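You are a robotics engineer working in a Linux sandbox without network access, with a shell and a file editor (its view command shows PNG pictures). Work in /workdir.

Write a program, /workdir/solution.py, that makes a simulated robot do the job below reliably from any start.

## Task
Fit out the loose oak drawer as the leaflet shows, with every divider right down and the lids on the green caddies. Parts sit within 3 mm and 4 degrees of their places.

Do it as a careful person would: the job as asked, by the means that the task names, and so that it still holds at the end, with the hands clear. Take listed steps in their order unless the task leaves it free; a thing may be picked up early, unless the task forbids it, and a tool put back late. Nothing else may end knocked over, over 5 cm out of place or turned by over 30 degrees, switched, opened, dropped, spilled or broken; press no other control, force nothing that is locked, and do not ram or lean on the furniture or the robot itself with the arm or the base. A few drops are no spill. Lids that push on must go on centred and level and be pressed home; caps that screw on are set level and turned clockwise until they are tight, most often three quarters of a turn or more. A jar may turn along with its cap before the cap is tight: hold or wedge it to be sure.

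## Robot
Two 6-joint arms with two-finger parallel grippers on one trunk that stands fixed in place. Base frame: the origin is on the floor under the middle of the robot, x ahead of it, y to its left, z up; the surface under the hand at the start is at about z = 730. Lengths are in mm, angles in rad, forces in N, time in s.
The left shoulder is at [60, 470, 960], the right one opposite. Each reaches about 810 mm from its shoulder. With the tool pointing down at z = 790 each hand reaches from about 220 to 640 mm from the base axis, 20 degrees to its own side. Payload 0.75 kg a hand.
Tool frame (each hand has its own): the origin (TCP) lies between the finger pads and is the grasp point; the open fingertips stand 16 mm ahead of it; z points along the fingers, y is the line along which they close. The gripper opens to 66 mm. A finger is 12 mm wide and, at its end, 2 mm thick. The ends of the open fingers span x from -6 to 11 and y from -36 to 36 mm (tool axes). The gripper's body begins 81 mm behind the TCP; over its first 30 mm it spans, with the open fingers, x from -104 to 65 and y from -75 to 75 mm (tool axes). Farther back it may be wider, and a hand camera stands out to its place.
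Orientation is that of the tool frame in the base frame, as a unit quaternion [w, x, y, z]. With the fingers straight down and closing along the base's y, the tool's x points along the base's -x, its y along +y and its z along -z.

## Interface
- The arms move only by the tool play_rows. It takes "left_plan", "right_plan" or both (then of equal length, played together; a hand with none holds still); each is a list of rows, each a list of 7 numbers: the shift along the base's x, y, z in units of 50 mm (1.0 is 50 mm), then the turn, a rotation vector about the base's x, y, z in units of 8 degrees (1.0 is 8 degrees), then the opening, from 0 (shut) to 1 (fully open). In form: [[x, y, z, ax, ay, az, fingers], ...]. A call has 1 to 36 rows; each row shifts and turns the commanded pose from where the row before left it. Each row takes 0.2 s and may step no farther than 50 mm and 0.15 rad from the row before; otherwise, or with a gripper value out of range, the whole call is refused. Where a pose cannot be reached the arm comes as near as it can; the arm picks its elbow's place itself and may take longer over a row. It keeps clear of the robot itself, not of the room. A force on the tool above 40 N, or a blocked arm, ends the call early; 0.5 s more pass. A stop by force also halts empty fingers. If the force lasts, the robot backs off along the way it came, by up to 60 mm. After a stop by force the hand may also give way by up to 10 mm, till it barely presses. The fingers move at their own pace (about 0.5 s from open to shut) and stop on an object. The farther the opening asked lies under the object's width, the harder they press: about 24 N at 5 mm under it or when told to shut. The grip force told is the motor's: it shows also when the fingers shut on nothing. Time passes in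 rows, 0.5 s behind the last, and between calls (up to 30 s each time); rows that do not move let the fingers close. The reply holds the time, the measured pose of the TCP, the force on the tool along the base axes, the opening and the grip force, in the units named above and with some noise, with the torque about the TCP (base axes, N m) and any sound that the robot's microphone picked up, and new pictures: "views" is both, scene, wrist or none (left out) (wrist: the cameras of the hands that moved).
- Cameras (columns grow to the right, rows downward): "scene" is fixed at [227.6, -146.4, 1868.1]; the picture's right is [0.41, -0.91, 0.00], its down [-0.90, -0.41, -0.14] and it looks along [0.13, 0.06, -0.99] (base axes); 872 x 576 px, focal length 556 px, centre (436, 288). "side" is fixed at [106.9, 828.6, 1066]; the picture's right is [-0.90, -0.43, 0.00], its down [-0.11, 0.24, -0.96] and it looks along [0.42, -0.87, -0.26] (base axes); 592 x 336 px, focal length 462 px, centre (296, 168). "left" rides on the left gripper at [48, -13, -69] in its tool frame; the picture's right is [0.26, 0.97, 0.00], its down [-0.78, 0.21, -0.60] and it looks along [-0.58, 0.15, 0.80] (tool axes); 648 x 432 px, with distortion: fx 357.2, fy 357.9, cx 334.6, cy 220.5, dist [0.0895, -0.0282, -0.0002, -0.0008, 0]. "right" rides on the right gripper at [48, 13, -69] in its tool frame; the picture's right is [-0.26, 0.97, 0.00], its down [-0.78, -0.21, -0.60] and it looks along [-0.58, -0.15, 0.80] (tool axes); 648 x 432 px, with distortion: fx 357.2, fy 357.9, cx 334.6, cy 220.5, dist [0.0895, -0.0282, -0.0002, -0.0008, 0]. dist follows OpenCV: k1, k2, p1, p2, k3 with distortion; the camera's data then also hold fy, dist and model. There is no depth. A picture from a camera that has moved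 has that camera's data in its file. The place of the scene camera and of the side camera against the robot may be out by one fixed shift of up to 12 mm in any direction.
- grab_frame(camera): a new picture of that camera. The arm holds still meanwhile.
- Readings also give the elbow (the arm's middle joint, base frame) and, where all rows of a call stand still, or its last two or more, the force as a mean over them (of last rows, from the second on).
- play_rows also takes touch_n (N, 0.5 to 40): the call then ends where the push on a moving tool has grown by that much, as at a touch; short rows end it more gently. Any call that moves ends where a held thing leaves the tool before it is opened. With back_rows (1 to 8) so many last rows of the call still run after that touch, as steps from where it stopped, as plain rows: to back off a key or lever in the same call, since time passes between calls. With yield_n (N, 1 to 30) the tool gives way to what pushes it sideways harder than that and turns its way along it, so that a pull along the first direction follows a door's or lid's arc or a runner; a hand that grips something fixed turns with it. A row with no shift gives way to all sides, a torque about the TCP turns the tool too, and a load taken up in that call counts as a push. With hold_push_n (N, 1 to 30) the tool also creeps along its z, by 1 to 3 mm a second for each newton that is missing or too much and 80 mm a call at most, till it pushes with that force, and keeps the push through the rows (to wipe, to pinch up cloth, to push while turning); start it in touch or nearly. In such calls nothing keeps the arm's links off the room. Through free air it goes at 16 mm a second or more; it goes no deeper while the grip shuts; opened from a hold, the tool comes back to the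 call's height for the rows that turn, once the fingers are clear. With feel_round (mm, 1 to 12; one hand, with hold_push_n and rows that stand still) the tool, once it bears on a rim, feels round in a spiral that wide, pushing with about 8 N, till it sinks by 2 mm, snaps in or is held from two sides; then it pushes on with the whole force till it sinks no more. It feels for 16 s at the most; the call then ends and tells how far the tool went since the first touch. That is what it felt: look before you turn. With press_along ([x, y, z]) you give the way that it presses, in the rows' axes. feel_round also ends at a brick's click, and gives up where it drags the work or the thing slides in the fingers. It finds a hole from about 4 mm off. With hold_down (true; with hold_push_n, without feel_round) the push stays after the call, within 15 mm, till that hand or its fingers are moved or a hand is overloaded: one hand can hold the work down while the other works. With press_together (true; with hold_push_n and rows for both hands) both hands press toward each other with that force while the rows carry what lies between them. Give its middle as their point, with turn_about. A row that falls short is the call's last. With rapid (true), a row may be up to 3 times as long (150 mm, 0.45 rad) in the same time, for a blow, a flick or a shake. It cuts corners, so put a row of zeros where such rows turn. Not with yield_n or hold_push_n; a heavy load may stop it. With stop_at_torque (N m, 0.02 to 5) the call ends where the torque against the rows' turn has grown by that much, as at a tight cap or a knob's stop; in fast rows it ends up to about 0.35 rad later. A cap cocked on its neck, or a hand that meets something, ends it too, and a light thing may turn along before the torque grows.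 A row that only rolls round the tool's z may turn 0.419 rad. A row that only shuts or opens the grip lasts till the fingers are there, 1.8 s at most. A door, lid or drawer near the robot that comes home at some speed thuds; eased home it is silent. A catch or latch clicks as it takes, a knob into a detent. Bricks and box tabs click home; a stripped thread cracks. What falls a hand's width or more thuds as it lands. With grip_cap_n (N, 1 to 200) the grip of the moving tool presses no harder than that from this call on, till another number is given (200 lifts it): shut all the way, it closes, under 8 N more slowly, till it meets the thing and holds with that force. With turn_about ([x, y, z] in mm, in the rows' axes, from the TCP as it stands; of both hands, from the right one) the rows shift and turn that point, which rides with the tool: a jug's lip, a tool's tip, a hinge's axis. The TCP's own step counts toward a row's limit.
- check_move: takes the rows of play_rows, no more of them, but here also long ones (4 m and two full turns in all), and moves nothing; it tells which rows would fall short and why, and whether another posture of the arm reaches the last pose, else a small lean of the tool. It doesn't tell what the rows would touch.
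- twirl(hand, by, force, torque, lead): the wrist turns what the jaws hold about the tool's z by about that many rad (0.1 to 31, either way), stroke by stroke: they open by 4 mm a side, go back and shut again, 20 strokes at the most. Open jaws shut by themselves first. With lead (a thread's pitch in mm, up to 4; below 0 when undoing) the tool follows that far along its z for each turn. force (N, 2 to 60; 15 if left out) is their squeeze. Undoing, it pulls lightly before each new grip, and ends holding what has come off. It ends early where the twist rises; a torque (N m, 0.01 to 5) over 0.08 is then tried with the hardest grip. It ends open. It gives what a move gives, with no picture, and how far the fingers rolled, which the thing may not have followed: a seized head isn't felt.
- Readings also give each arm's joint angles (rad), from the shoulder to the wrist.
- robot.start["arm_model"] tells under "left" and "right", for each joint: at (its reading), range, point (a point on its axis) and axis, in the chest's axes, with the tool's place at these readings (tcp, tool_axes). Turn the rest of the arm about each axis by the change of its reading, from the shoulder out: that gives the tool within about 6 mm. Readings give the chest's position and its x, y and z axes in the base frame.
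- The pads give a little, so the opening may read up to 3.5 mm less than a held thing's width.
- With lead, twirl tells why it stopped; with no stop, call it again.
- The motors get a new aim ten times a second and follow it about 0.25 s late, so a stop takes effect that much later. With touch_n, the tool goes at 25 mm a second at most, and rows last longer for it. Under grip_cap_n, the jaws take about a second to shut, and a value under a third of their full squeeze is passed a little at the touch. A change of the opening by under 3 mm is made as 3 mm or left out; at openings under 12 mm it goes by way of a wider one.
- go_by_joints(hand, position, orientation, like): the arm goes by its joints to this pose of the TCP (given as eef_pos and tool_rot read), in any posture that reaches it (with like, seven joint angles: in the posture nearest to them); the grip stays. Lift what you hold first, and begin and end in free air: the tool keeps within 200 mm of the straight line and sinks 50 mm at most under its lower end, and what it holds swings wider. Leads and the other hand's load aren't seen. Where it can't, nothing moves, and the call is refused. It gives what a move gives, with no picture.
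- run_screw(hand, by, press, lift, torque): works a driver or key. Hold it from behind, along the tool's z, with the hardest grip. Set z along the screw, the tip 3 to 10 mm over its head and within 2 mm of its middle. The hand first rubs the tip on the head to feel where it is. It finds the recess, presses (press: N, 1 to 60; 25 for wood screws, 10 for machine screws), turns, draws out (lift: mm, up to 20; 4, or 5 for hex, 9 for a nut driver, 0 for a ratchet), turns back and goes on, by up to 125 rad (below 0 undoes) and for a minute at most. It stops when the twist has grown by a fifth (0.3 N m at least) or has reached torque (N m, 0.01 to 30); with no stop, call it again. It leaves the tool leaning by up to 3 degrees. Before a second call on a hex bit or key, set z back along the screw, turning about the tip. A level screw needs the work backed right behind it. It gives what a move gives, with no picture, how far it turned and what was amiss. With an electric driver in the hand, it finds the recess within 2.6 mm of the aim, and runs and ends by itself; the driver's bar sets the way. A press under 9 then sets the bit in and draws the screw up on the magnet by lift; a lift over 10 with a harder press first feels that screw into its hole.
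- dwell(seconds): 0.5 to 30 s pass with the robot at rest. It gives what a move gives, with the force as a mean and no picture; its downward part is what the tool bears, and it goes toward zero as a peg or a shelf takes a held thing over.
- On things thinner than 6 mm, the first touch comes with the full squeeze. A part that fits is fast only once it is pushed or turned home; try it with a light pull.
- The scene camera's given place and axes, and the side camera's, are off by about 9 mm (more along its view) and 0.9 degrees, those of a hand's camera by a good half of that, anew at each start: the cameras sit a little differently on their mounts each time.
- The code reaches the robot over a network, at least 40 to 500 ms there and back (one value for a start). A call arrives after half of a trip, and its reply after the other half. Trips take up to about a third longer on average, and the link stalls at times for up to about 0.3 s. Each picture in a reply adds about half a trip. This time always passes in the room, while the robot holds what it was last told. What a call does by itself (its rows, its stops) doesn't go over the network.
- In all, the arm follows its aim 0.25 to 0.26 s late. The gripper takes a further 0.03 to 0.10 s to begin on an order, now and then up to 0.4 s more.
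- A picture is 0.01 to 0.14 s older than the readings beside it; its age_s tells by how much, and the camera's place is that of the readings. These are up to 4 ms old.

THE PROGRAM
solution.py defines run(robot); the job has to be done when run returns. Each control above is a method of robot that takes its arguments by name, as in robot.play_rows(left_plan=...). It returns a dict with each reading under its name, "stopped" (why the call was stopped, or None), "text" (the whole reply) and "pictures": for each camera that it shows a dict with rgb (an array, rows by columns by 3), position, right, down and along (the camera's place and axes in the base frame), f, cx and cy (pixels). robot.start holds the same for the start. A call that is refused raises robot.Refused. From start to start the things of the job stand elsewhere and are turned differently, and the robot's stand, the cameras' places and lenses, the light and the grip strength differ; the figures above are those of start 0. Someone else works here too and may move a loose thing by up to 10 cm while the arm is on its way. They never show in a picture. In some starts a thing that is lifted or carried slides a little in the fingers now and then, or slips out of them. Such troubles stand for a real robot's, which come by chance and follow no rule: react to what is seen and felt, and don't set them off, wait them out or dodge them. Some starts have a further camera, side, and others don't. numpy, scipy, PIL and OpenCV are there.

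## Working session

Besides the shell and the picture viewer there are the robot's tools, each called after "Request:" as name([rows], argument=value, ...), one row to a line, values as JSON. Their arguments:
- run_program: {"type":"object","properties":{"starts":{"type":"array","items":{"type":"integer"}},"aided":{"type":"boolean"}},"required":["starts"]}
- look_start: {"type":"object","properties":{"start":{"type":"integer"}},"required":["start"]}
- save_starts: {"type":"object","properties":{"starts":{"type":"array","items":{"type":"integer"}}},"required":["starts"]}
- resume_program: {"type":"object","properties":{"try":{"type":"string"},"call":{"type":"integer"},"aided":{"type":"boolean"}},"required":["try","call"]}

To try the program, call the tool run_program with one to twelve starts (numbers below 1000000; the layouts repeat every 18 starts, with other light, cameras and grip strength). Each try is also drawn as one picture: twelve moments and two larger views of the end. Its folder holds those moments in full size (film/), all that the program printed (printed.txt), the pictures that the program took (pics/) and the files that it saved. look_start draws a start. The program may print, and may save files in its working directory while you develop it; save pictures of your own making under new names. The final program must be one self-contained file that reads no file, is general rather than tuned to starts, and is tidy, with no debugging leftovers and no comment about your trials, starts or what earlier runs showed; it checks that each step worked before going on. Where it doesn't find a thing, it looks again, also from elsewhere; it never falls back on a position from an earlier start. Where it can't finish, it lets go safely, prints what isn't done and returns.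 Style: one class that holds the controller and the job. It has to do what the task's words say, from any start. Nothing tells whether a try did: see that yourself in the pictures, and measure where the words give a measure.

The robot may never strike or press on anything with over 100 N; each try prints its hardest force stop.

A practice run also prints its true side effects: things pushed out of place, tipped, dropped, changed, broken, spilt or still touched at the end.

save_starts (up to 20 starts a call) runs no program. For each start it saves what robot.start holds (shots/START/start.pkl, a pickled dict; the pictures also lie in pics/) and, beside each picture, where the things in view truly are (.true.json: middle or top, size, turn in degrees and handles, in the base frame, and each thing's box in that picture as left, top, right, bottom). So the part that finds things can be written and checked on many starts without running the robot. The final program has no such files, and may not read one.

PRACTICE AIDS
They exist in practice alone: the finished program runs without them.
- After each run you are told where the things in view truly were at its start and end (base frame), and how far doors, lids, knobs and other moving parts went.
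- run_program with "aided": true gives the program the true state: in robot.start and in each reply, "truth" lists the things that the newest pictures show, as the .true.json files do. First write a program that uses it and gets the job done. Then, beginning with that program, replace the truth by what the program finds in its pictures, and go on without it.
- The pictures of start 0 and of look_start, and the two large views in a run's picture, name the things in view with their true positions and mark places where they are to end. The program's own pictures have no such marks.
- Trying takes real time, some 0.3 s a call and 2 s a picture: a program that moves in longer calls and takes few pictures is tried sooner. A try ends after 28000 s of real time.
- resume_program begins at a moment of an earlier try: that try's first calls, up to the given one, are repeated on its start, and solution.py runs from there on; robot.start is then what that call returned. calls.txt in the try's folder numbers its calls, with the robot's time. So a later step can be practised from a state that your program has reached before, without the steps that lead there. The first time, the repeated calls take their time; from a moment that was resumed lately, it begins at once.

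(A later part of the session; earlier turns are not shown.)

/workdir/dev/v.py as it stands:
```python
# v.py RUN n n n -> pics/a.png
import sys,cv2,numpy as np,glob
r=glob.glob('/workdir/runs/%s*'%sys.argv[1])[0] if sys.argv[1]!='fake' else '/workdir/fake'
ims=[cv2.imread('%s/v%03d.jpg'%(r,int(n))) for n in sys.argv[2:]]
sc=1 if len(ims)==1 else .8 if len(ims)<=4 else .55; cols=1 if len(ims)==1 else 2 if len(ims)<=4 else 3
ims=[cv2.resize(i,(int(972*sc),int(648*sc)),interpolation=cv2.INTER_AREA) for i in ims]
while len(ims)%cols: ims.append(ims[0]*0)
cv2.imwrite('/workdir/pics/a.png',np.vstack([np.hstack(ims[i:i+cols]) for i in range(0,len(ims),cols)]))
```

Request:
run_program(starts=[17,0], aided=true)

```text
start 17: the program ran to its end; ended at 540 s after 339 calls; force stops 0; side effects: none; picture: runs/015_start17/film.png
truly, at the start (base frame, mm): lane divider middle [418.0, 375.0, 759.0], turned 0.0 degrees; one-slot divider middle [418.0, 265.0, 759.0], turned 0.0 degrees; lane divider middle [418.0, 320.0, 759.0], turned 0.0 degrees; long walnut divider middle [388.0, 469.0, 755.0], turned 159.0 degrees; short walnut divider middle [575.0, -189.0, 755.0], turned 175.0 degrees; short walnut divider middle [610.0, -320.0, 755.0], turned 114.0 degrees; painted caddy middle [322.0, -210.0, 768.0], turned -11.0 degrees; walnut caddy middle [404.0, -327.0, 768.0], turned -88.0 degrees; walnut caddy middle [479.0, -259.0, 768.0], turned 100.0 degrees; painted caddy middle [474.0, -347.0, 768.0], turned -92.0 degrees; caddy lid middle [318.0, -404.0, 754.0], turned -103.0 degrees; caddy lid middle [548.0, -362.0, 754.0], turned -85.0 degrees; loose oak drawer middle [420.0, 25.0, 789.0], turned 180.0 degrees; drawer kit board middle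 [425.0, 10.0, 741.0], turned -90.0 degrees
truly, at the end (base frame, mm): lane divider middle [301.0, -8.0, 765.0], turned -92.0 degrees; one-slot divider middle [367.0, -10.0, 765.0], turned -92.0 degrees; lane divider middle [449.0, -22.0, 776.0], turned -91.0 degrees; long walnut divider middle [369.0, -83.0, 795.0], turned 179.0 degrees; short walnut divider middle [575.0, -189.0, 755.0], turned 175.0 degrees; short walnut divider middle [610.0, -320.0, 755.0], turned 114.0 degrees; painted caddy middle [322.0, -210.0, 768.0], turned -11.0 degrees; walnut caddy middle [404.0, -327.0, 768.0], turned -88.0 degrees; walnut caddy middle [479.0, -259.0, 768.0], turned 100.0 degrees; painted caddy middle [474.0, -347.0, 768.0], turned -92.0 degrees; caddy lid middle [318.0, -404.0, 754.0], turned -103.0 degrees; caddy lid middle [548.0, -362.0, 754.0], turned -85.0 degrees; loose oak drawer middle [368.0, 12.0, 789.0], turned 178.0 degrees; drawer kit board middle [425.0, 10.0, 741.0], turned -90.0 degrees
truly, parts that move: way bar (green end pushed in: it drives in; red: o slides from -5 (shut) to 5 (open) mm: 5 at the start, 5 to 5 on the way, 5 at the end; electric cross screwdriver shaft turns from 0 (shut) to 360 (open) degrees: 0 at the start, 0 to 0 on the way, 0 at the end
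Traceback (most recent call last):
  File "solution.py", line 1326, in run
    try: main(d)
         ~~~~^^^
  File "solution.py", line 1340, in main
    d.checkpoint('s%d'%k); d.fill(kind,seat)
                           ~~~~~~^^^^^^^^^^^
  File "solution.py", line 1226, in fill
    return self.fill(kind, seat)
           ~~~~~~~~~^^^^^^^^^^^^
  File "solution.py", line 1225, in fill
    self.slide_drawer(plan.slide)
    ~~~~~~~~~~~~~~~~~^^^^^^^^^^^^
  File "solution.py", line 1176, in slide_drawer
    self.approach(arm, self.drawer, Record(tool=grasp, opening=34), None)
    ~~~~~~~~~~~~~^^^^^^^^^^^^^^^^^^^^^^^^^^^^^^^^^^^^^^^^^^^^^^^^^^^^^^^^
  File "solution.py", line 1061, in approach
    raise Trouble(f"the {thing.kind} is not where it was")
<run_path>.Trouble: the drawer is not where it was

start 0: the program ran to its end; ended at 545 s after 300 calls; force stops 0; side effects: drawer cross is still touched; picture: runs/015_start0/film.png
truly, at the start (base frame, mm): lane divider middle [467.0, 275.0, 759.0], turned 0.0 degrees; one-slot divider middle [498.0, 128.0, 755.0], turned -174.0 degrees; lane divider middle [467.0, 220.0, 759.0], turned 0.0 degrees; long walnut divider middle [545.0, 362.0, 755.0], turned -150.0 degrees; short walnut divider middle [580.0, -315.0, 759.0], turned 0.0 degrees; short walnut divider middle [605.0, -461.0, 755.0], turned -97.0 degrees; painted caddy middle [355.0, -452.0, 768.0], turned -87.0 degrees; walnut caddy middle [352.0, -531.0, 768.0], turned 116.0 degrees; walnut caddy middle [421.0, -309.0, 768.0], turned 156.0 degrees; painted caddy middle [324.0, -367.0, 768.0], turned -99.0 degrees; caddy lid middle [430.0, -498.0, 754.0], turned -90.0 degrees; caddy lid middle [545.0, -475.0, 754.0], turned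 -82.0 degrees; loose oak drawer middle [470.0, -75.0, 789.0], turned 180.0 degrees; drawer kit board middle [475.0, -90.0, 741.0], turned -90.0 degrees
truly, at the end (base frame, mm): lane divider middle [407.0, -105.0, 788.0], turned -90.0 degrees; one-slot divider middle [471.0, -98.0, 765.0], turned -90.0 degrees; lane divider middle [535.0, -97.0, 765.0], turned -90.0 degrees; long walnut divider middle [334.0, -10.0, 923.0], turned 90.0 degrees; short walnut divider middle [580.0, -315.0, 759.0], turned 0.0 degrees; short walnut divider middle [605.0, -461.0, 755.0], turned -97.0 degrees; painted caddy middle [355.0, -452.0, 768.0], turned -87.0 degrees; walnut caddy middle [352.0, -531.0, 768.0], turned 116.0 degrees; walnut caddy middle [421.0, -309.0, 768.0], turned 156.0 degrees; painted caddy middle [324.0, -367.0, 768.0], turned -99.0 degrees; caddy lid middle [430.0, -498.0, 754.0], turned -90.0 degrees; caddy lid middle [545.0, -475.0, 754.0], turned -82.0 degrees; loose oak drawer middle [471.0, -74.0, 789.0], turned -180.0 degrees; drawer kit board middle [475.0, -90.0, 741.0], turned -90.0 degrees
truly, parts that move: way bar (green end pushed in: it drives in; red: o slides from -5 (shut) to 5 (open) mm: 5 at the start, 5 to 5 on the way, 5 at the end; electric cross screwdriver shaft turns from 0 (shut) to 360 (open) degrees: 0 at the start, 0 to 0 on the way, 0 at the end
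Traceback (most recent call last):
  File "solution.py", line 1326, in run
    try: main(d)
         ~~~~^^^
  File "solution.py", line 1340, in main
    d.checkpoint('s%d'%k); d.fill(kind,seat)
                           ~~~~~~^^^^^^^^^^^
  File "solution.py", line 1230, in fill
    self.hand_over(giver, taker, grasp)
    ~~~~~~~~~~~~~~^^^^^^^^^^^^^^^^^^^^^
  File "solution.py", line 1097, in hand_over
    self.approach(taker, part, way, self.doubt_in_hand(giver))
    ~~~~~~~~~~~~~^^^^^^^^^^^^^^^^^^^^^^^^^^^^^^^^^^^^^^^^^^^^^
  File "solution.py", line 1061, in approach
    raise Trouble(f"the {thing.kind} is not where it was")
<run_path>.Trouble: the long divider is not where it was
```

```bash
cd /workdir; grep -v "look#\|moved\|hold " runs/015_start17/out.txt | cut -c1-170 | head -100
```

```text
[26 t71] PLAN one-slot divider [0. 0.] cost 0.4 slide 0 (('left', 89),) [418. 265. 759.] lean 12 cpu 0.5
[35 t84] PUT one-slot divider left
[39 t98]     est [-0.6  1.5 57.1  0.6 -0.5 -0.6] TRUE [-1.   1.5 57. ] yaw -1.0 tilt 0.0 grip [ 1.4 -0.1 -1.7 -0.7  0.4  0.6]
[42 t101]     est [ 1.1  0.  50.  -0.1  0.   0.1] TRUE [ 0.   0.5 50. ] yaw 0.0 tilt 1.0 grip [ 1.6 -0.3 -1.7 -0.8  0.5  0.6]
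[46 t106]   sink from [-1.4  1.6 47.9  0.5  0.5  0.1]
[57 t116]   sunk to [ 0.3 -1.4 -0.2 -0.7 -0.6 -0. ] cmd err [ 0.2 -1.2 10.4 -0.7 -0.6 -0. ]
[58 t117]     est [ 0.6 -0.8 -0.9 -0.2 -0.5 -0.2] TRUE [ 0.  -0.5  0. ] yaw 0.0 tilt 0.0 grip [ 1.8  0.  -1.2 -0.7  1.   0.7]
[62 t122] DONE one-slot divider est [ 0.6 -0.7 -0.7  0.1 -0.4 -0.1] TRUE [ 0.  -0.5  0. ] yaw 0.0 tilt 0.0
[62 t122] PLAN lane divider [65.  0.] cost 2.0 slide 0 (('left', 72),) [418. 320. 759.] lean 12 cpu 0.7
[73 t144] PUT lane divider left
[78 t165]     est [ 2.5  2.9 52.8  1.1 -0.2  0.2] TRUE [ 2.   3.5 53. ] yaw 0.0 tilt 4.0 grip [-0.7  0.4  3.1  0.1 -0.9  0.2]
[81 t168]     est [ 2.3  3.2 50.5  0.4 -0.1  0.2] TRUE [ 2.   3.5 51. ] yaw 0.0 tilt 3.0 grip [-1.   1.   4.1 -0.1 -1.3  0.6]
[85 t173]   sink from [ 2.   3.2 48.6  0.4  0.3  0.3]
[88 t177]   sunk to [ 1.4  2.3 40.7 -0.6 -0.4  0.1] cmd err [ 1.2  2.5  6.9 -0.6 -0.4  0.1]
[89 t178]     est [ 2.1  4.  43.   0.2 -0.7 -0.2] TRUE [ 2.   3.5 44. ] yaw 0.0 tilt 1.0 grip [-1.3  0.6  1.6  0.2 -2.1  1. ]
[91 t181]     est [ 1.3  2.5 54.9  1.2  0.2  0.8] TRUE [ 1.   2.5 54. ] yaw 0.0 tilt 5.0 grip [-2.8  1.1  5.  -0.3 -3.5  0.8]
[94 t185]     est [ 0.3  3.4 47.7  2.   0.2  0.3] TRUE [ 0.   2.5 49. ] yaw 0.0 tilt 3.0 grip [-3.2  0.8  5.4 -0.2 -5.4  0.7]
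[98 t189]   sink from [ 1.  -0.7 51.3 -0.2 -0.3 -0.1]
[101 t192]   sunk to [ 0.6 -1.9 42.1 -0.7 -0.4 -0.2] cmd err [ 0.7 -1.8  8.3 -0.7 -0.4 -0.2]
[102 t193]     est [ 1.   3.8 42.3  0.4 -0.8  0.4] TRUE [-0.6  3.6 43. ] yaw 1.0 tilt 1.0 grip [-4.3  0.5  4.7  0.1 -6.4  0.8]
[104 t197]     est [-5.2 -7.7 56.8 -0.4  0.  -0.3] TRUE [-1.8  1.8 53. ] yaw 1.0 tilt 5.0 grip [-4.3  0.5  4.7  0.1 -6.4  0.8]
[107 t200]     est [-4.2 -6.1 54.6 -0.1  0.2 -0.3] TRUE [-0.9  3.8 51. ] yaw 2.0 tilt 4.0 grip [-4.3  0.5  4.7  0.1 -6.4  0.8]
[111 t204]   sink from [-2.6 -2.8 49.8 -0.   0.2 -0.3]
[116 t210]   sunk to [ 0.1 -3.5 33.2 -1.3  0.1  0.4] cmd err [-0.4 -3.3  9.7 -1.3  0.2  0.4]
[117 t210]     est [ 0.1 -3.5 33.2 -1.3  0.1  0.4] TRUE [ 4.   7.1 23. ] yaw 2.0 tilt 10.0 grip [-4.3  0.5  4.7  0.1 -6.4  0.8]
[119 t214]     est [ 0.5 -2.6 61.2 -0.2  0.1  0.2] TRUE [ 4.   7.1 56. ] yaw 3.0 tilt 6.0 grip [-4.3  0.5  4.7  0.1 -6.4  0.8]
[122 t217]     est [-2.7 -2.5 53.6 -0.3 -0.  -0.4] TRUE [ 0.9  7.9 45. ] yaw 1.0 tilt 9.0 grip [-4.3  0.5  4.7  0.1 -6.4  0.8]
[126 t221]   sink from [-0.7 -0.3 50.4  0.1  0.  -0. ]
[131 t228]   sunk to [ 1.1  1.2 31.8 -0.7 -0.   0.3] cmd err [ 0.8  1.4  9.1 -0.7 -0.   0.3]
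[132 t228]     est [ 3.5  5.7 31.8 -0.7 -0.   1.5] TRUE [ 3.6  6.9 23. ] yaw 1.0 tilt 10.0 grip [-4.3  0.5  4.7  0.1 -6.4  0.8]
[134 t232]     est [ 2.9  7.6 53.1  1.4 -0.7  0.1] TRUE [ 2.6  7.8 54. ] yaw 0.0 tilt 2.0 grip [-3.   0.2  5.   0.7 -6.8  0.9]
[137 t236]     est [ 1.9  2.2 53.7 -0.1  0.   0.2] TRUE [ 0.8  1.8 54. ] yaw 0.0 tilt 1.0 grip [-3.   0.2  5.2  0.7 -7.   0.9]
[141 t241]   sink from [-1.  -0.9 49.8  0.2  0.1  0.1]
[150 t250]   sunk to [-1.8 -5.8 12.1 -1.   0.   0.2] cmd err [-2.3 -5.6 11.  -1.   0.1  0.2]
[151 t251]     est [-1.7 -5.9 12.2 -1.1 -0.1  0.2] TRUE [-2.  -5.3 23. ] yaw 1.0 tilt 10.0 grip [-3.   0.3  5.3  0.7 -7.   0.9]
[156 t258] DONE lane divider est [ 0.2  0.3 57.2 -0.2  0.   0.2] TRUE [15.2 -9.7 12. ] yaw 0.8 tilt 90.0
[156 t258] PLAN lane divider [-65.   0.] cost 0.4 slide 0 (('left', 89),) [418. 375. 759.] lean 12 cpu 0.4
[165 t273] PUT lane divider left
[170 t292]     est [-0.4  3.2 54.6  1.1 -0.5 -0.9] TRUE [-0.3  3.2 54. ] yaw -1.0 tilt 1.0 grip [ 3.1 -0.2  0.8 -0.2  0.7  0.8]
[173 t296]     est [ 2.2 -2.4 54.2 -0.6 -0.2  0. ] TRUE [ 1.9 -2.7 54. ] yaw 0.0 tilt 1.0 grip [ 3.4 -0.1  0.8 -0.2  0.5  0.8]
[175 t298]   sink from [ 0.2  0.1 49.5 -0.1 -0.1  0. ]
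[182 t305]   sunk to [-0.9 -2.1 22.7 -0.6 -0.  -0.7] cmd err [-1.  -1.9 11.7 -0.6  0.  -0.7]
[183 t306]     est [-1.2 -2.3 22.7 -0.8 -0.  -0.7] TRUE [-1.1 -2.8 23. ] yaw -1.0 tilt 10.0 grip [ 3.3 -0.1  0.7 -0.2  0.5  0.8]
[185 t310]     est [-0.8 -0.5 59.7 -0.3 -0.2 -0.1] TRUE [-1.2 -0.8 60. ] yaw 0.0 tilt 9.0 grip [ 3.4 -0.1  0.8 -0.2  0.5  0.8]
[188 t313]     est [ 1.1 -0.6 54.9 -0.1  0.  -0.1] TRUE [ 0.8 -1.8 55. ] yaw 0.0 tilt 9.0 grip [ 3.3 -0.1  0.8 -0.2  0.5  0.8]
[190 t316]   sink from [-0.  -0.4 49.6  0.   0.   0.1]
[197 t323]   sunk to [-0.4 -0.1 21.6 -0.5 -0.4  0.1] cmd err [-0.5  0.1 10.6 -0.5 -0.4  0.1]
[198 t324]     est [-0.3 -0.1 21.5 -0.5 -0.4  0.1] TRUE [-0.2 -0.8 22. ] yaw 0.0 tilt 9.0 grip [ 3.3 -0.1  0.8 -0.2  0.5  0.8]
[200 t328]     est [ 0.4 -0.8 61.8 -5.5  0.   0.6] TRUE [-0.2 -1.8 60. ] yaw 0.0 tilt 9.0 grip [ 3.  -0.2 -0.9 -0.1 -4.5  0.2]
[202 t330]     est [ 0.2  0.9 51.2 -1.8 -0.1  0.7] TRUE [ 0.8  0.2 50. ] yaw 0.0 tilt 3.0 grip [ 3.2 -0.4 -0.1 -0.3 -6.7  0.1]
[206 t334]   sink from [-1.  -1.4 50.7 -0.3 -0.2 -0. ]
[217 t346]   sunk to [0.1 0.2 0.7 0.  0.3 0.2] cmd err [ 0.2  0.2 11.7  0.   0.3  0.2]
[218 t347]     est [ 0.9 -0.  -0.2 -0.5 -0.1 -0.3] TRUE [ 0.8 -0.8  0. ] yaw 0.0 tilt 0.0 grip [ 3.2  0.1  0.8 -0.4 -7.2  0.7]
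[222 t352] DONE lane divider est [ 0.7  0.  -0.7 -0.1 -0.  -0.1] TRUE [ 0.8 -0.8  0. ] yaw 0.0 tilt 0.0
[222 t352] PLAN long divider [  0. -74.] cost 3.1 slide 0 (('left', 76), ('right', 116)) [388. 469. 755.] lean 24 cpu 1.2
[244 t395] PUT long divider right
[249 t416]     est [-0.1 -1.8 55.4 -0.1  0.3  0.4] TRUE [ 2.5 -1.5 49. ] yaw 0.0 tilt 6.0 grip [-0.5  0.   0.3 -0.  -0.  -0. ]
[251 t418]     est [ 0.2  0.5 52.7  0.1 -0.  -0.2] TRUE [ 3.4  0.6 46. ] yaw 0.0 tilt 6.0 grip [-0.8  0.2  0.4 -0.  -0.  -0. ]
[254 t422]   sink from [-0.6  0.6 49.7  0.1  0.2  0. ]
[259 t427]   sunk to [ 1.   0.6 33.9  0.5 -0.6  0.3] cmd err [ 0.9  0.3 11.5  0.5 -0.6  0.3]
[260 t428]     est [ 1.1  0.8 33.8  0.5 -0.7  0.2] TRUE [ 4.4  0.6 30. ] yaw 0.0 tilt 11.0 grip [-0.9  0.2  0.6 -0.  -0.  -0. ]
[262 t431]     est [-0.8 -1.  48.9 -0.6  0.3 -0. ] TRUE [ 2.5 -1.5 44. ] yaw 0.0 tilt 10.0 grip [-0.9  0.3  0.7 -0.  -0.  -0. ]
[265 t434]     est [ 0.1  1.4 54.6 -0.2 -0.4  0.5] TRUE [ 3.4  1.6 50. ] yaw 0.0 tilt 10.0 grip [-0.9  0.4  0.7 -0.  -0.  -0. ]
[269 t438]   sink from [ 0.3  0.8 51.2  0.3 -0.   0. ]
[274 t443]   sunk to [ 1.3  0.9 33.6  0.6 -0.4  0. ] cmd err [ 1.3  0.6 11.4  0.6 -0.4  0. ]
[275 t444]     est [ 1.4  1.1 33.6  0.6 -0.4  0.2] TRUE [ 4.4  0.6 30. ] yaw 0.0 tilt 11.0 grip [-0.9  0.4  0.9 -0.  -0.  -0.1]
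[277 t447]     est [-0.4 -0.6 52.5 -0.4  0.1 -0.2] TRUE [ 3.4 -0.4 48. ] yaw 0.0 tilt 10.0 grip [-0.8  0.5  0.9 -0.  -0.  -0. ]
[278 t448]     est [-0.4 -0.3 53.  -0.3  0.1 -0.1] TRUE [ 3.4 -0.4 49. ] yaw 0.0 tilt 10.0 grip [-0.8  0.5  0.9 -0.  -0.  -0. ]
[280 t450]   sink from [-0.5 -0.2 49.5  0.2 -0.1  0.1]
[285 t456]   sunk to [ 2.2  1.  33.4  0.5 -0.3 -0.2] cmd err [ 2.1  0.9 11.2  0.5 -0.3 -0.2]
[286 t456]     est [ 2.1  0.9 33.3  0.5 -0.3 -0.2] TRUE [ 5.4  0.6 30. ] yaw 0.0 tilt 11.0 grip [-0.9  0.5  1.1 -0.  -0.  -0.1]
[288 t460]     est [ 1.6  0.4 57.4 -0.2  0.3 -0.4] TRUE [ 5.4  0.6 53. ] yaw 0.0 tilt 10.0 grip [-0.9  0.5  1.2 -0.  -0.  -0.1]
[290 t462]     est [ 0.1 -1.  52.8  0.3  0.1  0.1] TRUE [ 3.4 -0.4 49. ] yaw 0.0 tilt 10.0 grip [-0.9  0.5  1.1 -0.  -0.  -0.1]
[294 t466]   sink from [-0.  -0.2 48.7  0.1 -0.3 -0.1]
[299 t471]   sunk to [-0.5  1.1 32.9  0.2 -0.2  0.2] cmd err [-0.5  1.  10.8  0.1 -0.2  0.2]
[300 t471]     est [-0.5  1.4 32.8  0.2 -0.2  0.1] TRUE [ 3.4  1.6 29. ] yaw 0.0 tilt 11.0 grip [-0.8  0.5  1.2 -0.  -0.  -0.1]
[302 t475]     est [-0.5  2.2 56.7 -0.1  0.3  0.4] TRUE [ 3.3  2.6 53. ] yaw 0.0 tilt 10.0 grip [-0.8  0.5  1.2 -0.  -0.  -0.1]
[305 t478]     est [-0.3 -2.2 51.  -0.2 -0.2 -0.1] TRUE [ 3.5 -2.4 47. ] yaw 0.0 tilt 11.0 grip [-0.7  0.4  1.2 -0.  -0.  -0.1]
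[309 t482]   sink from [ 1.2 -0.6 49.6 -0.1 -0.2  0.5]
[314 t487]   sunk to [-0.   1.9 33.2  0.4 -0.5  0.2] cmd err [-0.1  1.7 10.8  0.3 -0.5  0.2]
[315 t488]     est [-0.   1.7 33.1  0.4 -0.5  0.1] TRUE [ 3.4  1.6 29. ] yaw 0.0 tilt 11.0 grip [-0.7  0.4  1.3 -0.  -0.  -0.1]
[320 t495] DONE long divider est [-0.4  1.3 58.1  0.3 -0.2 -0.2] TRUE [ 5.3  1.6 30. ] yaw 1.0 tilt 10.0
[320 t495] PLAN short divider [92.5 30. ] cost 6.3 slide 125 (('right', 345),) [ 575. -189.  755.] lean 12 cpu 9.2
[337 t535] PLAN short divider [92.5 30. ] cost 6.0 slide 50 (('right', 345),) [ 575. -189.  755.] lean 12 cpu 1.0
[339 t540] Traceback (most recent call last):
  File "solution.py", line 1326, in run
    try: main(d)
         ~~~~^^^
  File "solution.py", line 1340, in main
    d.checkpoint('s%d'%k); d.fill(kind,seat)
                           ~~~~~~^^^^^^^^^^^
  File "solution.py", line 1226, in fill
    return self.fill(kind, seat)
           ~~~~~~~~~^^^^^^^^^^^^
  File "solution.py", line 1225, in fill
    self.slide_drawer(plan.slide)
    ~~~~~~~~~~~~~~~~~^^^^^^^^^^^^
  File "solution.py", line 1176, in slide_drawer
    self.approach(arm, self.drawer, Record(tool=grasp, opening=34), None)
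    ~~~~~~~~~~~~~^^^^^^^^^^^^^^^^^^^^^^^^^^^^^^^^^^^^^^^^^^^^^^^^^^^^^^^^
```

```bash
cd /workdir && grep -v "look#\|moved\|hold " runs/015_start0/out.txt | cut -c1-170 | head -70; tail -22 runs/015_start0/out.txt | head -8
```

```text
[20 t58] PLAN one-slot divider [0. 0.] cost 5.8 slide 0 (('left', 84), ('right', 147)) [498. 128. 755.] lean 14 cpu 3.8
[45 t108] PUT one-slot divider right
[49 t120]     est [ 1.3  2.  55.8 -2.  -0.4 -0.2] TRUE [ 0.   2.5 57. ] yaw 0.0 tilt 2.0 grip [-0.3 -0.5  2.3 -0.4 -2.2 -0.1]
[51 t123]     est [ 1.4 -0.4 52.3 -0.2 -0.2 -0.5] TRUE [ 0.   0.5 53. ] yaw 0.0 tilt 0.0 grip [-0.2 -0.5  2.5 -0.4 -2.2 -0.1]
[52 t124]   sink from [-0.8  0.2 50.7  0.  -0.   0.3]
[63 t138]   sunk to [ 2.2  0.3 -0.7  0.5 -0.5 -0. ] cmd err [ 2.1  0.2  9.5  0.5 -0.5 -0. ]
[64 t139]     est [ 0.7  1.  -0.3  0.3 -0.4 -0. ] TRUE [ 1.  -0.5  0. ] yaw 0.0 tilt 0.0 grip [ 0.4 -0.8  2.2 -0.3 -2.6 -0.2]
[68 t146] DONE one-slot divider est [ 0.8  0.3 -0.5  0.1 -0.4 -0.1] TRUE [ 1.  -0.5  0. ] yaw 0.0 tilt 0.0
[68 t146] PLAN lane divider [65.  0.] cost 3.3 slide 0 (('left', 72), ('right', 105)) [467. 220. 759.] lean 12 cpu 1.2
[90 t196] PUT lane divider right
[94 t208]     est [-0.7  1.6 54.2 -3.8 -0.7 -0.2] TRUE [ 0.  -0.5 53. ] yaw 0.0 tilt 4.0 grip [-2.  -0.7  3.1 -0.3 -3.9  0.1]
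[97 t212]     est [-0.4 -0.1 53.3  0.4  0.2  0.2] TRUE [ 0.  -2.5 53. ] yaw 0.0 tilt 0.0 grip [-2.2 -0.6  3.1 -0.3 -3.6 -0. ]
[101 t217]   sink from [ 0.3 -0.6 50.2 -0.2  0.1  0.2]
[103 t221]   sunk to [ 3.5 -0.9 45.5  0.6 -0.3 -0.3] cmd err [ 3.1 -1.1  6.6  0.6 -0.3 -0.3]
[104 t222]     est [ 3.6 -2.3 45.1  0.  -1.  -0.2] TRUE [ 4.  -3.5 45. ] yaw 0.0 tilt 0.0 grip [-3.3 -0.4  3.1 -0.9 -4.4 -0.7]
[106 t226]     est [ 1.3 -0.  58.4  0.2 -0.5 -0. ] TRUE [ 2.  -0.5 58. ] yaw 0.0 tilt 1.0 grip [-3.7 -0.2  3.2 -1.3 -4.2 -0.8]
[108 t229]     est [ 0.5  0.4 53.6  0.2 -0.2 -0.2] TRUE [ 1.  -0.5 53. ] yaw 0.0 tilt 1.0 grip [-3.8 -0.1  3.  -1.4 -4.2 -0.8]
[110 t232]   sink from [ 0.2  0.2 50.   0.1 -0.1  0. ]
[121 t245]   sunk to [ 0.7  1.3  0.6  0.6 -0.3  0.4] cmd err [ 0.8  1.1 11.2  0.6 -0.3  0.4]
[122 t246]     est [-0.   2.4  1.1  1.4 -0.3  0.8] TRUE [1.  0.5 0. ] yaw 0.0 tilt 1.0 grip [-2.4 -0.5  3.2 -1.1 -3.4 -1.1]
[124 t252]     est [ 1.2 -1.1 54.8 -1.  -0.5 -0.1] TRUE [ 2.  -1.5 54. ] yaw 0.0 tilt 2.0 grip [-4.   0.   3.1 -1.7 -4.3 -1. ]
[126 t254]     est [ 1.  -0.5 53.4  0.1 -0.2 -0.3] TRUE [ 2.  -0.5 53. ] yaw 0.0 tilt 2.0 grip [-4.   0.1  3.2 -1.8 -4.3 -0.9]
[127 t256]   sink from [-0.3  0.  49.8  0.1  0.3 -0.1]
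[138 t270]   sunk to [ 0.4  1.1  0.6  0.3 -0.4  0.2] cmd err [ 0.4  1.  11.4  0.3 -0.4  0.2]
[139 t271]     est [-0.1  2.3  1.1  0.8  0.   0.5] TRUE [0.  0.5 0. ] yaw 0.0 tilt 1.0 grip [-2.7 -0.2  3.4 -1.4 -3.8 -0.8]
[141 t276]     est [-0.8 -0.9 55.9 -0.9 -0.4  0. ] TRUE [ 0.  -1.5 55. ] yaw 0.0 tilt 2.0 grip [-4.1  0.3  3.5 -2.  -4.6 -0.7]
[144 t280]     est [-0.5 -0.4 52.1 -0.1  0.2 -0. ] TRUE [ 0.  -0.5 51. ] yaw 0.0 tilt 2.0 grip [-4.2  0.2  3.6 -2.  -4.7 -0.8]
[145 t282]   sink from [-0.7  0.1 50.4  0.1  0.1  0.1]
[156 t295]   sunk to [ 0.7  0.1  0.6  0.5 -0.3  0.1] cmd err [ 0.7 -0.1 11.2  0.5 -0.3  0.1]
[157 t296]     est [-0.2  1.1  1.1  0.9  0.1  0.5] TRUE [ 1.  -0.5  0. ] yaw 0.0 tilt 1.0 grip [-3.  -0.2  3.7 -1.5 -4.4 -0.9]
[159 t301]     est [ 0.2 -0.7 56.1 -0.5 -0.4  0.1] TRUE [ 1.  -0.5 55. ] yaw 0.0 tilt 2.0 grip [-4.3  0.   3.7 -1.8 -4.9 -0.9]
[162 t305]     est [ 0.6  0.2 51.6  0.   0.  -0.3] TRUE [ 1.  -0.5 51. ] yaw 0.0 tilt 2.0 grip [-4.4  0.   3.8 -1.8 -5.  -0.9]
[166 t311]   sink from [ 0.5  0.5 50.3  0.1 -0.1  0. ]
[173 t320]   sunk to [ 2.2  0.2 18.2  0.2 -0.2 -0.4] cmd err [ 1.9  0.1  7.   0.2 -0.2 -0.4]
[174 t320]     est [ 2.1  0.3 18.2  0.2 -0.2 -0.4] TRUE [ 3.   0.5 23. ] yaw -1.0 tilt 10.0 grip [-4.4  0.1  3.8 -1.8 -5.  -0.9]
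[179 t329] DONE lane divider est [ 1.4 -1.3 56.5  0.1 -0.1 -0.2] TRUE [0.  0.5 0. ] yaw 0.0 tilt 0.0
[179 t329] PLAN lane divider [-65.   0.] cost 2.3 slide 0 (('left', 72),) [467. 275. 759.] lean 12 cpu 0.8
[190 t350] PUT lane divider left
[195 t374]     est [ 0.9 -0.5 58.  -0.2 -0.6  0.4] TRUE [ 1.  -5.5 58. ] yaw 0.0 tilt 0.0 grip [ 0.6 -0.9 -3.1  0.8  0.3 -0.4]
[198 t378]     est [ 0.4  0.2 52.9  0.3  0.2 -0.1] TRUE [ 1.  -4.5 53. ] yaw 0.0 tilt 1.0 grip [ 0.6 -0.9 -3.   0.9  0.1 -0.4]
[202 t384]   sink from [ 0.6  0.9 47.9  0.1 -0.2 -0. ]
[211 t396]   sunk to [ 0.4 -0.9 11.8 -0.3 -0.  -0. ] cmd err [ 0.4 -0.8 11.4 -0.3 -0.  -0. ]
[212 t397]     est [ 0.5 -1.1 11.9 -0.4 -0.1 -0.1] TRUE [ 0.  -5.5 23. ] yaw 0.0 tilt 10.0 grip [ 0.6 -0.9 -3.   0.9  0.1 -0.4]
[214 t402]     est [ 1.5 -2.4 62.1 -0.2 -0.2 -0.1] TRUE [ 1.  -6.5 73. ] yaw 0.0 tilt 9.0 grip [ 0.6 -0.8 -2.9  0.9  0.1 -0.4]
[217 t406]     est [-0.9 -0.5 52.6  0.1  0.2 -0.2] TRUE [-1.  -4.5 63. ] yaw 0.0 tilt 9.0 grip [ 0.5 -0.7 -2.8  0.9  0.1 -0.5]
[221 t412]   sink from [ 0.3  0.1 50.8 -0.3  0.1  0.1]
[230 t424]   sunk to [ 2.4 -1.5 11.7 -0.5 -0.3  0.3] cmd err [ 2.  -1.4 11.2 -0.5 -0.3  0.3]
[231 t425]     est [ 2.5 -1.8 11.8 -0.6 -0.4  0.2] TRUE [ 1.  -5.5 23. ] yaw 0.0 tilt 10.0 grip [ 0.5 -0.7 -2.9  0.9  0.1 -0.5]
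[233 t430]     est [ 1.3 -1.1 59.5 -0.1 -0.3 -0.2] TRUE [ 1.  -5.5 70. ] yaw 0.0 tilt 9.0 grip [ 0.5 -0.6 -2.7  0.9  0.1 -0.5]
[235 t433]     est [ 0.1  1.4 52.7  0.2 -0.   0.3] TRUE [ 0.  -3.5 63. ] yaw 0.0 tilt 9.0 grip [ 0.5 -0.6 -2.7  0.9  0.1 -0.5]
[239 t438]   sink from [-0.6  1.2 50.   0.2  0.1  0.2]
[248 t450]   sunk to [-0.  -1.6 12.2 -0.9 -0.2  0. ] cmd err [-0.1 -1.4 11.1 -0.9 -0.2  0. ]
[249 t451]     est [ 0.2 -1.7 12.3 -1.  -0.2  0.1] TRUE [ 0.  -6.5 23. ] yaw 0.0 tilt 10.0 grip [ 0.5 -0.5 -2.7  0.9  0.1 -0.5]
[251 t456]     est [ 1.5 -1.3 58.6 -0.4 -0.3 -0.3] TRUE [ 1.  -5.5 69. ] yaw 0.0 tilt 9.0 grip [ 0.4 -0.5 -2.6  0.9  0.1 -0.5]
[254 t461]     est [ 0.1  0.7 51.8  0.3  0.1  0.1] TRUE [ 0.  -4.5 62. ] yaw 0.0 tilt 8.0 grip [ 0.3 -0.5 -2.5  0.9  0.  -0.5]
[258 t467]   sink from [ 0.4 -2.3 55.1 -0.5 -0.3 -0.3]
[267 t479]   sunk to [-0.1 -1.1 11.7 -0.6 -0.1  0. ] cmd err [-0.2 -1.  10.9 -0.6 -0.1  0. ]
[268 t480]     est [ 0.  -1.4 11.8 -0.7 -0.2  0.1] TRUE [-1.  -5.5 23. ] yaw 0.0 tilt 10.0 grip [ 0.3 -0.5 -2.7  0.9  0.  -0.5]
[270 t485]     est [ 0.2 -1.1 57.3 -0.4 -0.  -0.3] TRUE [ 0.  -5.5 68. ] yaw 0.0 tilt 9.0 grip [ 0.3 -0.5 -2.5  0.9  0.  -0.5]
[272 t488]     est [-0.9  1.3 52.4 -0.   0.3  0.1] TRUE [-1.  -3.5 63. ] yaw 0.0 tilt 9.0 grip [ 0.1 -0.5 -2.6  0.9  0.  -0.5]
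[273 t490]   sink from [ 0.2  0.4 49.9  0.1  0.2 -0.1]
[282 t501]   sunk to [ 1.9 -1.4 11.3 -0.3 -0.5 -0. ] cmd err [ 1.8 -1.3 11.  -0.3 -0.5 -0. ]
[283 t502]     est [ 2.2 -1.8 11.4 -0.4 -0.5  0.1] TRUE [ 1.  -6.5 23. ] yaw 0.0 tilt 10.0 grip [ 0.1 -0.5 -2.6  0.9  0.  -0.5]
[288 t511] DONE lane divider est [ 1.5 -1.2 59.5  0.1 -0.5 -0.2] TRUE [ 1.  -7.5 23. ] yaw 0.0 tilt 10.0
[288 t511] PLAN long divider [  0. -74.] cost 3.4 slide 0 (('left', 138), ('right', 84)) [545. 362. 755.] lean 34 cpu 1.2
[300 t545] Traceback (most recent call last):
  File "solution.py", line 1326, in run
    try: main(d)
         ~~~~^^^
  File "solution.py", line 1340, in main
[297 t530]   hold left 7.2
[298 t538]   hold left 7.2
[300 t545]  look#88 right agree 0.70/311 cam [ 0.3 -0.2 -0.1 -0.  -0.1 -0. ] drawer 0.90/131 [-0.6  0.5  0. ]
[300 t545]     long divider 0.41/135 moved [-0.1  0.1 -0.3  0.  -0.   0. ] sd [0.6 2.4 2.9 1.9 0.6 0.3]
[300 t545] Traceback (most recent call last):
  File "solution.py", line 1326, in run
    try: main(d)
         ~~~~^^^
```

```bash
cd /workdir && grep "^\[\(66\|78\|183\|249\|244\|23[0-9]\|24[0-9]\) " runs/015_start17/out.txt | cut -c1-170; grep "^\[\(195\|212\|300\) " runs/015_start0/out.txt | cut -c1-170
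```

```text
[78 t165]  look#23 left agree 0.64/119 cam [-0.2 -0.3  0.2  0.  -0.  -0. ] drawer 0.76/213 [ 0.4  0.1 -0.1]
[78 t165]  look#24 right agree 0.67/328 cam [ 0.4  0.1 -0.  -0.  -0.1 -0. ] drawer 0.76/213 [ 0.4  0.1 -0.1]
[78 t165]     lane divider 0.55/222 moved [-0.4 -0.1 -3.   0.9 -0.1 -0.2] sd [0.6 0.7 0.6 0.4 0.3 0.2]
[78 t165]     est [ 2.5  2.9 52.8  1.1 -0.2  0.2] TRUE [ 2.   3.5 53. ] yaw 0.0 tilt 4.0 grip [-0.7  0.4  3.1  0.1 -0.9  0.2]
[183 t306]  look#60 left agree 0.62/95 cam [-0.1  0.1 -0.2  0.   0.   0. ] drawer 0.89/191 [ 0.3 -0.1 -0. ]
[183 t306]  look#61 right agree 0.74/290 cam [-0.1 -0.1  0.1 -0.  -0.   0.1] drawer 0.89/191 [ 0.3 -0.1 -0. ]
[183 t306]     lane divider 0.32/111 moved [-0.  -0.2 -0.  -0.2  0.  -0. ] sd [0.6 0.6 1.2 0.9 0.5 0.5]
[183 t306]     est [-1.2 -2.3 22.7 -0.8 -0.  -0.7] TRUE [-1.1 -2.8 23. ] yaw -1.0 tilt 10.0 grip [ 3.3 -0.1  0.7 -0.2  0.5  0.8]
[231 t368]   hold left 7.2
[232 t376]   hold left 7.2
[234 t383]  look#77 right agree 0.80/386 cam [ 0.3  0.   0.4  0.  -0.1 -0.1] drawer 0.93/182 [-0.3  0.2  0. ]
[234 t383]     long divider 0.51/135 moved [-1.6  0.4 -2.2  1.1  0.9 -0.5] sd [0.6 2.  2.  1.1 0.4 0.2]
[241 t391]   hold right 6.8
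[244 t395]   hold right 6.8
[244 t395] PUT long divider right
[246 t407]   hold right 6.8
[249 t416]  look#78 left agree 0.73/196 cam [-0.5  0.4 -0.1  0.1 -0.  -0. ] drawer 0.87/229 [-0.   0.7 -0. ]
[249 t416]  look#79 right agree 0.73/153 cam [ 1.1 -0.1  0.7  0.  -0.  -0. ] drawer 0.87/229 [-0.   0.7 -0. ]
[249 t416]     long divider 0.41/109 moved [ 0.  -0.  -0.1 -0.  -0.1  0. ] sd [0.8 0.7 1.6 0.4 0.9 0.3]
[249 t416]     est [-0.1 -1.8 55.4 -0.1  0.3  0.4] TRUE [ 2.5 -1.5 49. ] yaw 0.0 tilt 6.0 grip [-0.5  0.   0.3 -0.  -0.  -0. ]
[195 t374]  look#55 left agree 0.71/130 cam [ 0.8 -0.3  0.7 -0.1 -0.  -0. ] drawer 0.83/323 [-0.  -0.1 -0. ]
[195 t374]  look#56 right agree 0.83/405 cam [ 0.4  0.  -0.2  0.1  0.  -0. ] drawer 0.83/323 [-0.  -0.1 -0. ]
[195 t374]     lane divider 0.71/187 moved [ 1.4 -0.3  3.5 -0.3 -0.7  0.5] sd [0.5 0.9 0.6 0.6 0.4 0.4]
[195 t374]     est [ 0.9 -0.5 58.  -0.2 -0.6  0.4] TRUE [ 1.  -5.5 58. ] yaw 0.0 tilt 0.0 grip [ 0.6 -0.9 -3.1  0.8  0.3 -0.4]
[212 t397]  look#59 left agree 0.80/61 cam [ 0.  -0.1 -0.3 -0.   0.  -0. ] drawer 0.85/213 [-0.   0.1  0.1]
[212 t397]  look#60 right agree 0.68/292 cam [-0.   0.1 -0.3 -0.   0.1  0.1] drawer 0.85/213 [-0.   0.1  0.1]
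[212 t397]     lane divider 0.39/121 moved [ 0.1 -0.2  0.1 -0.1 -0.1  0. ] sd [0.5 0.8 1.  1.  0.4 0.5]
[212 t397]     est [ 0.5 -1.1 11.9 -0.4 -0.1 -0.1] TRUE [ 0.  -5.5 23. ] yaw 0.0 tilt 10.0 grip [ 0.6 -0.9 -3.   0.9  0.1 -0.4]
[300 t545]  look#88 right agree 0.70/311 cam [ 0.3 -0.2 -0.1 -0.  -0.1 -0. ] drawer 0.90/131 [-0.6  0.5  0. ]
[300 t545]     long divider 0.41/135 moved [-0.1  0.1 -0.3  0.  -0.   0. ] sd [0.6 2.4 2.9 1.9 0.6 0.3]
[300 t545] Traceback (most recent call last):
[300 t545] end, real 743 s, cpu 26 s
```

```bash
cd /workdir && python3 dev/v.py 015_start17 23 24 78 79 && cp pics/a.png pics/b.png && python3 dev/v.py 015_start0 55 56 88 60
```

```text
(no output)
```

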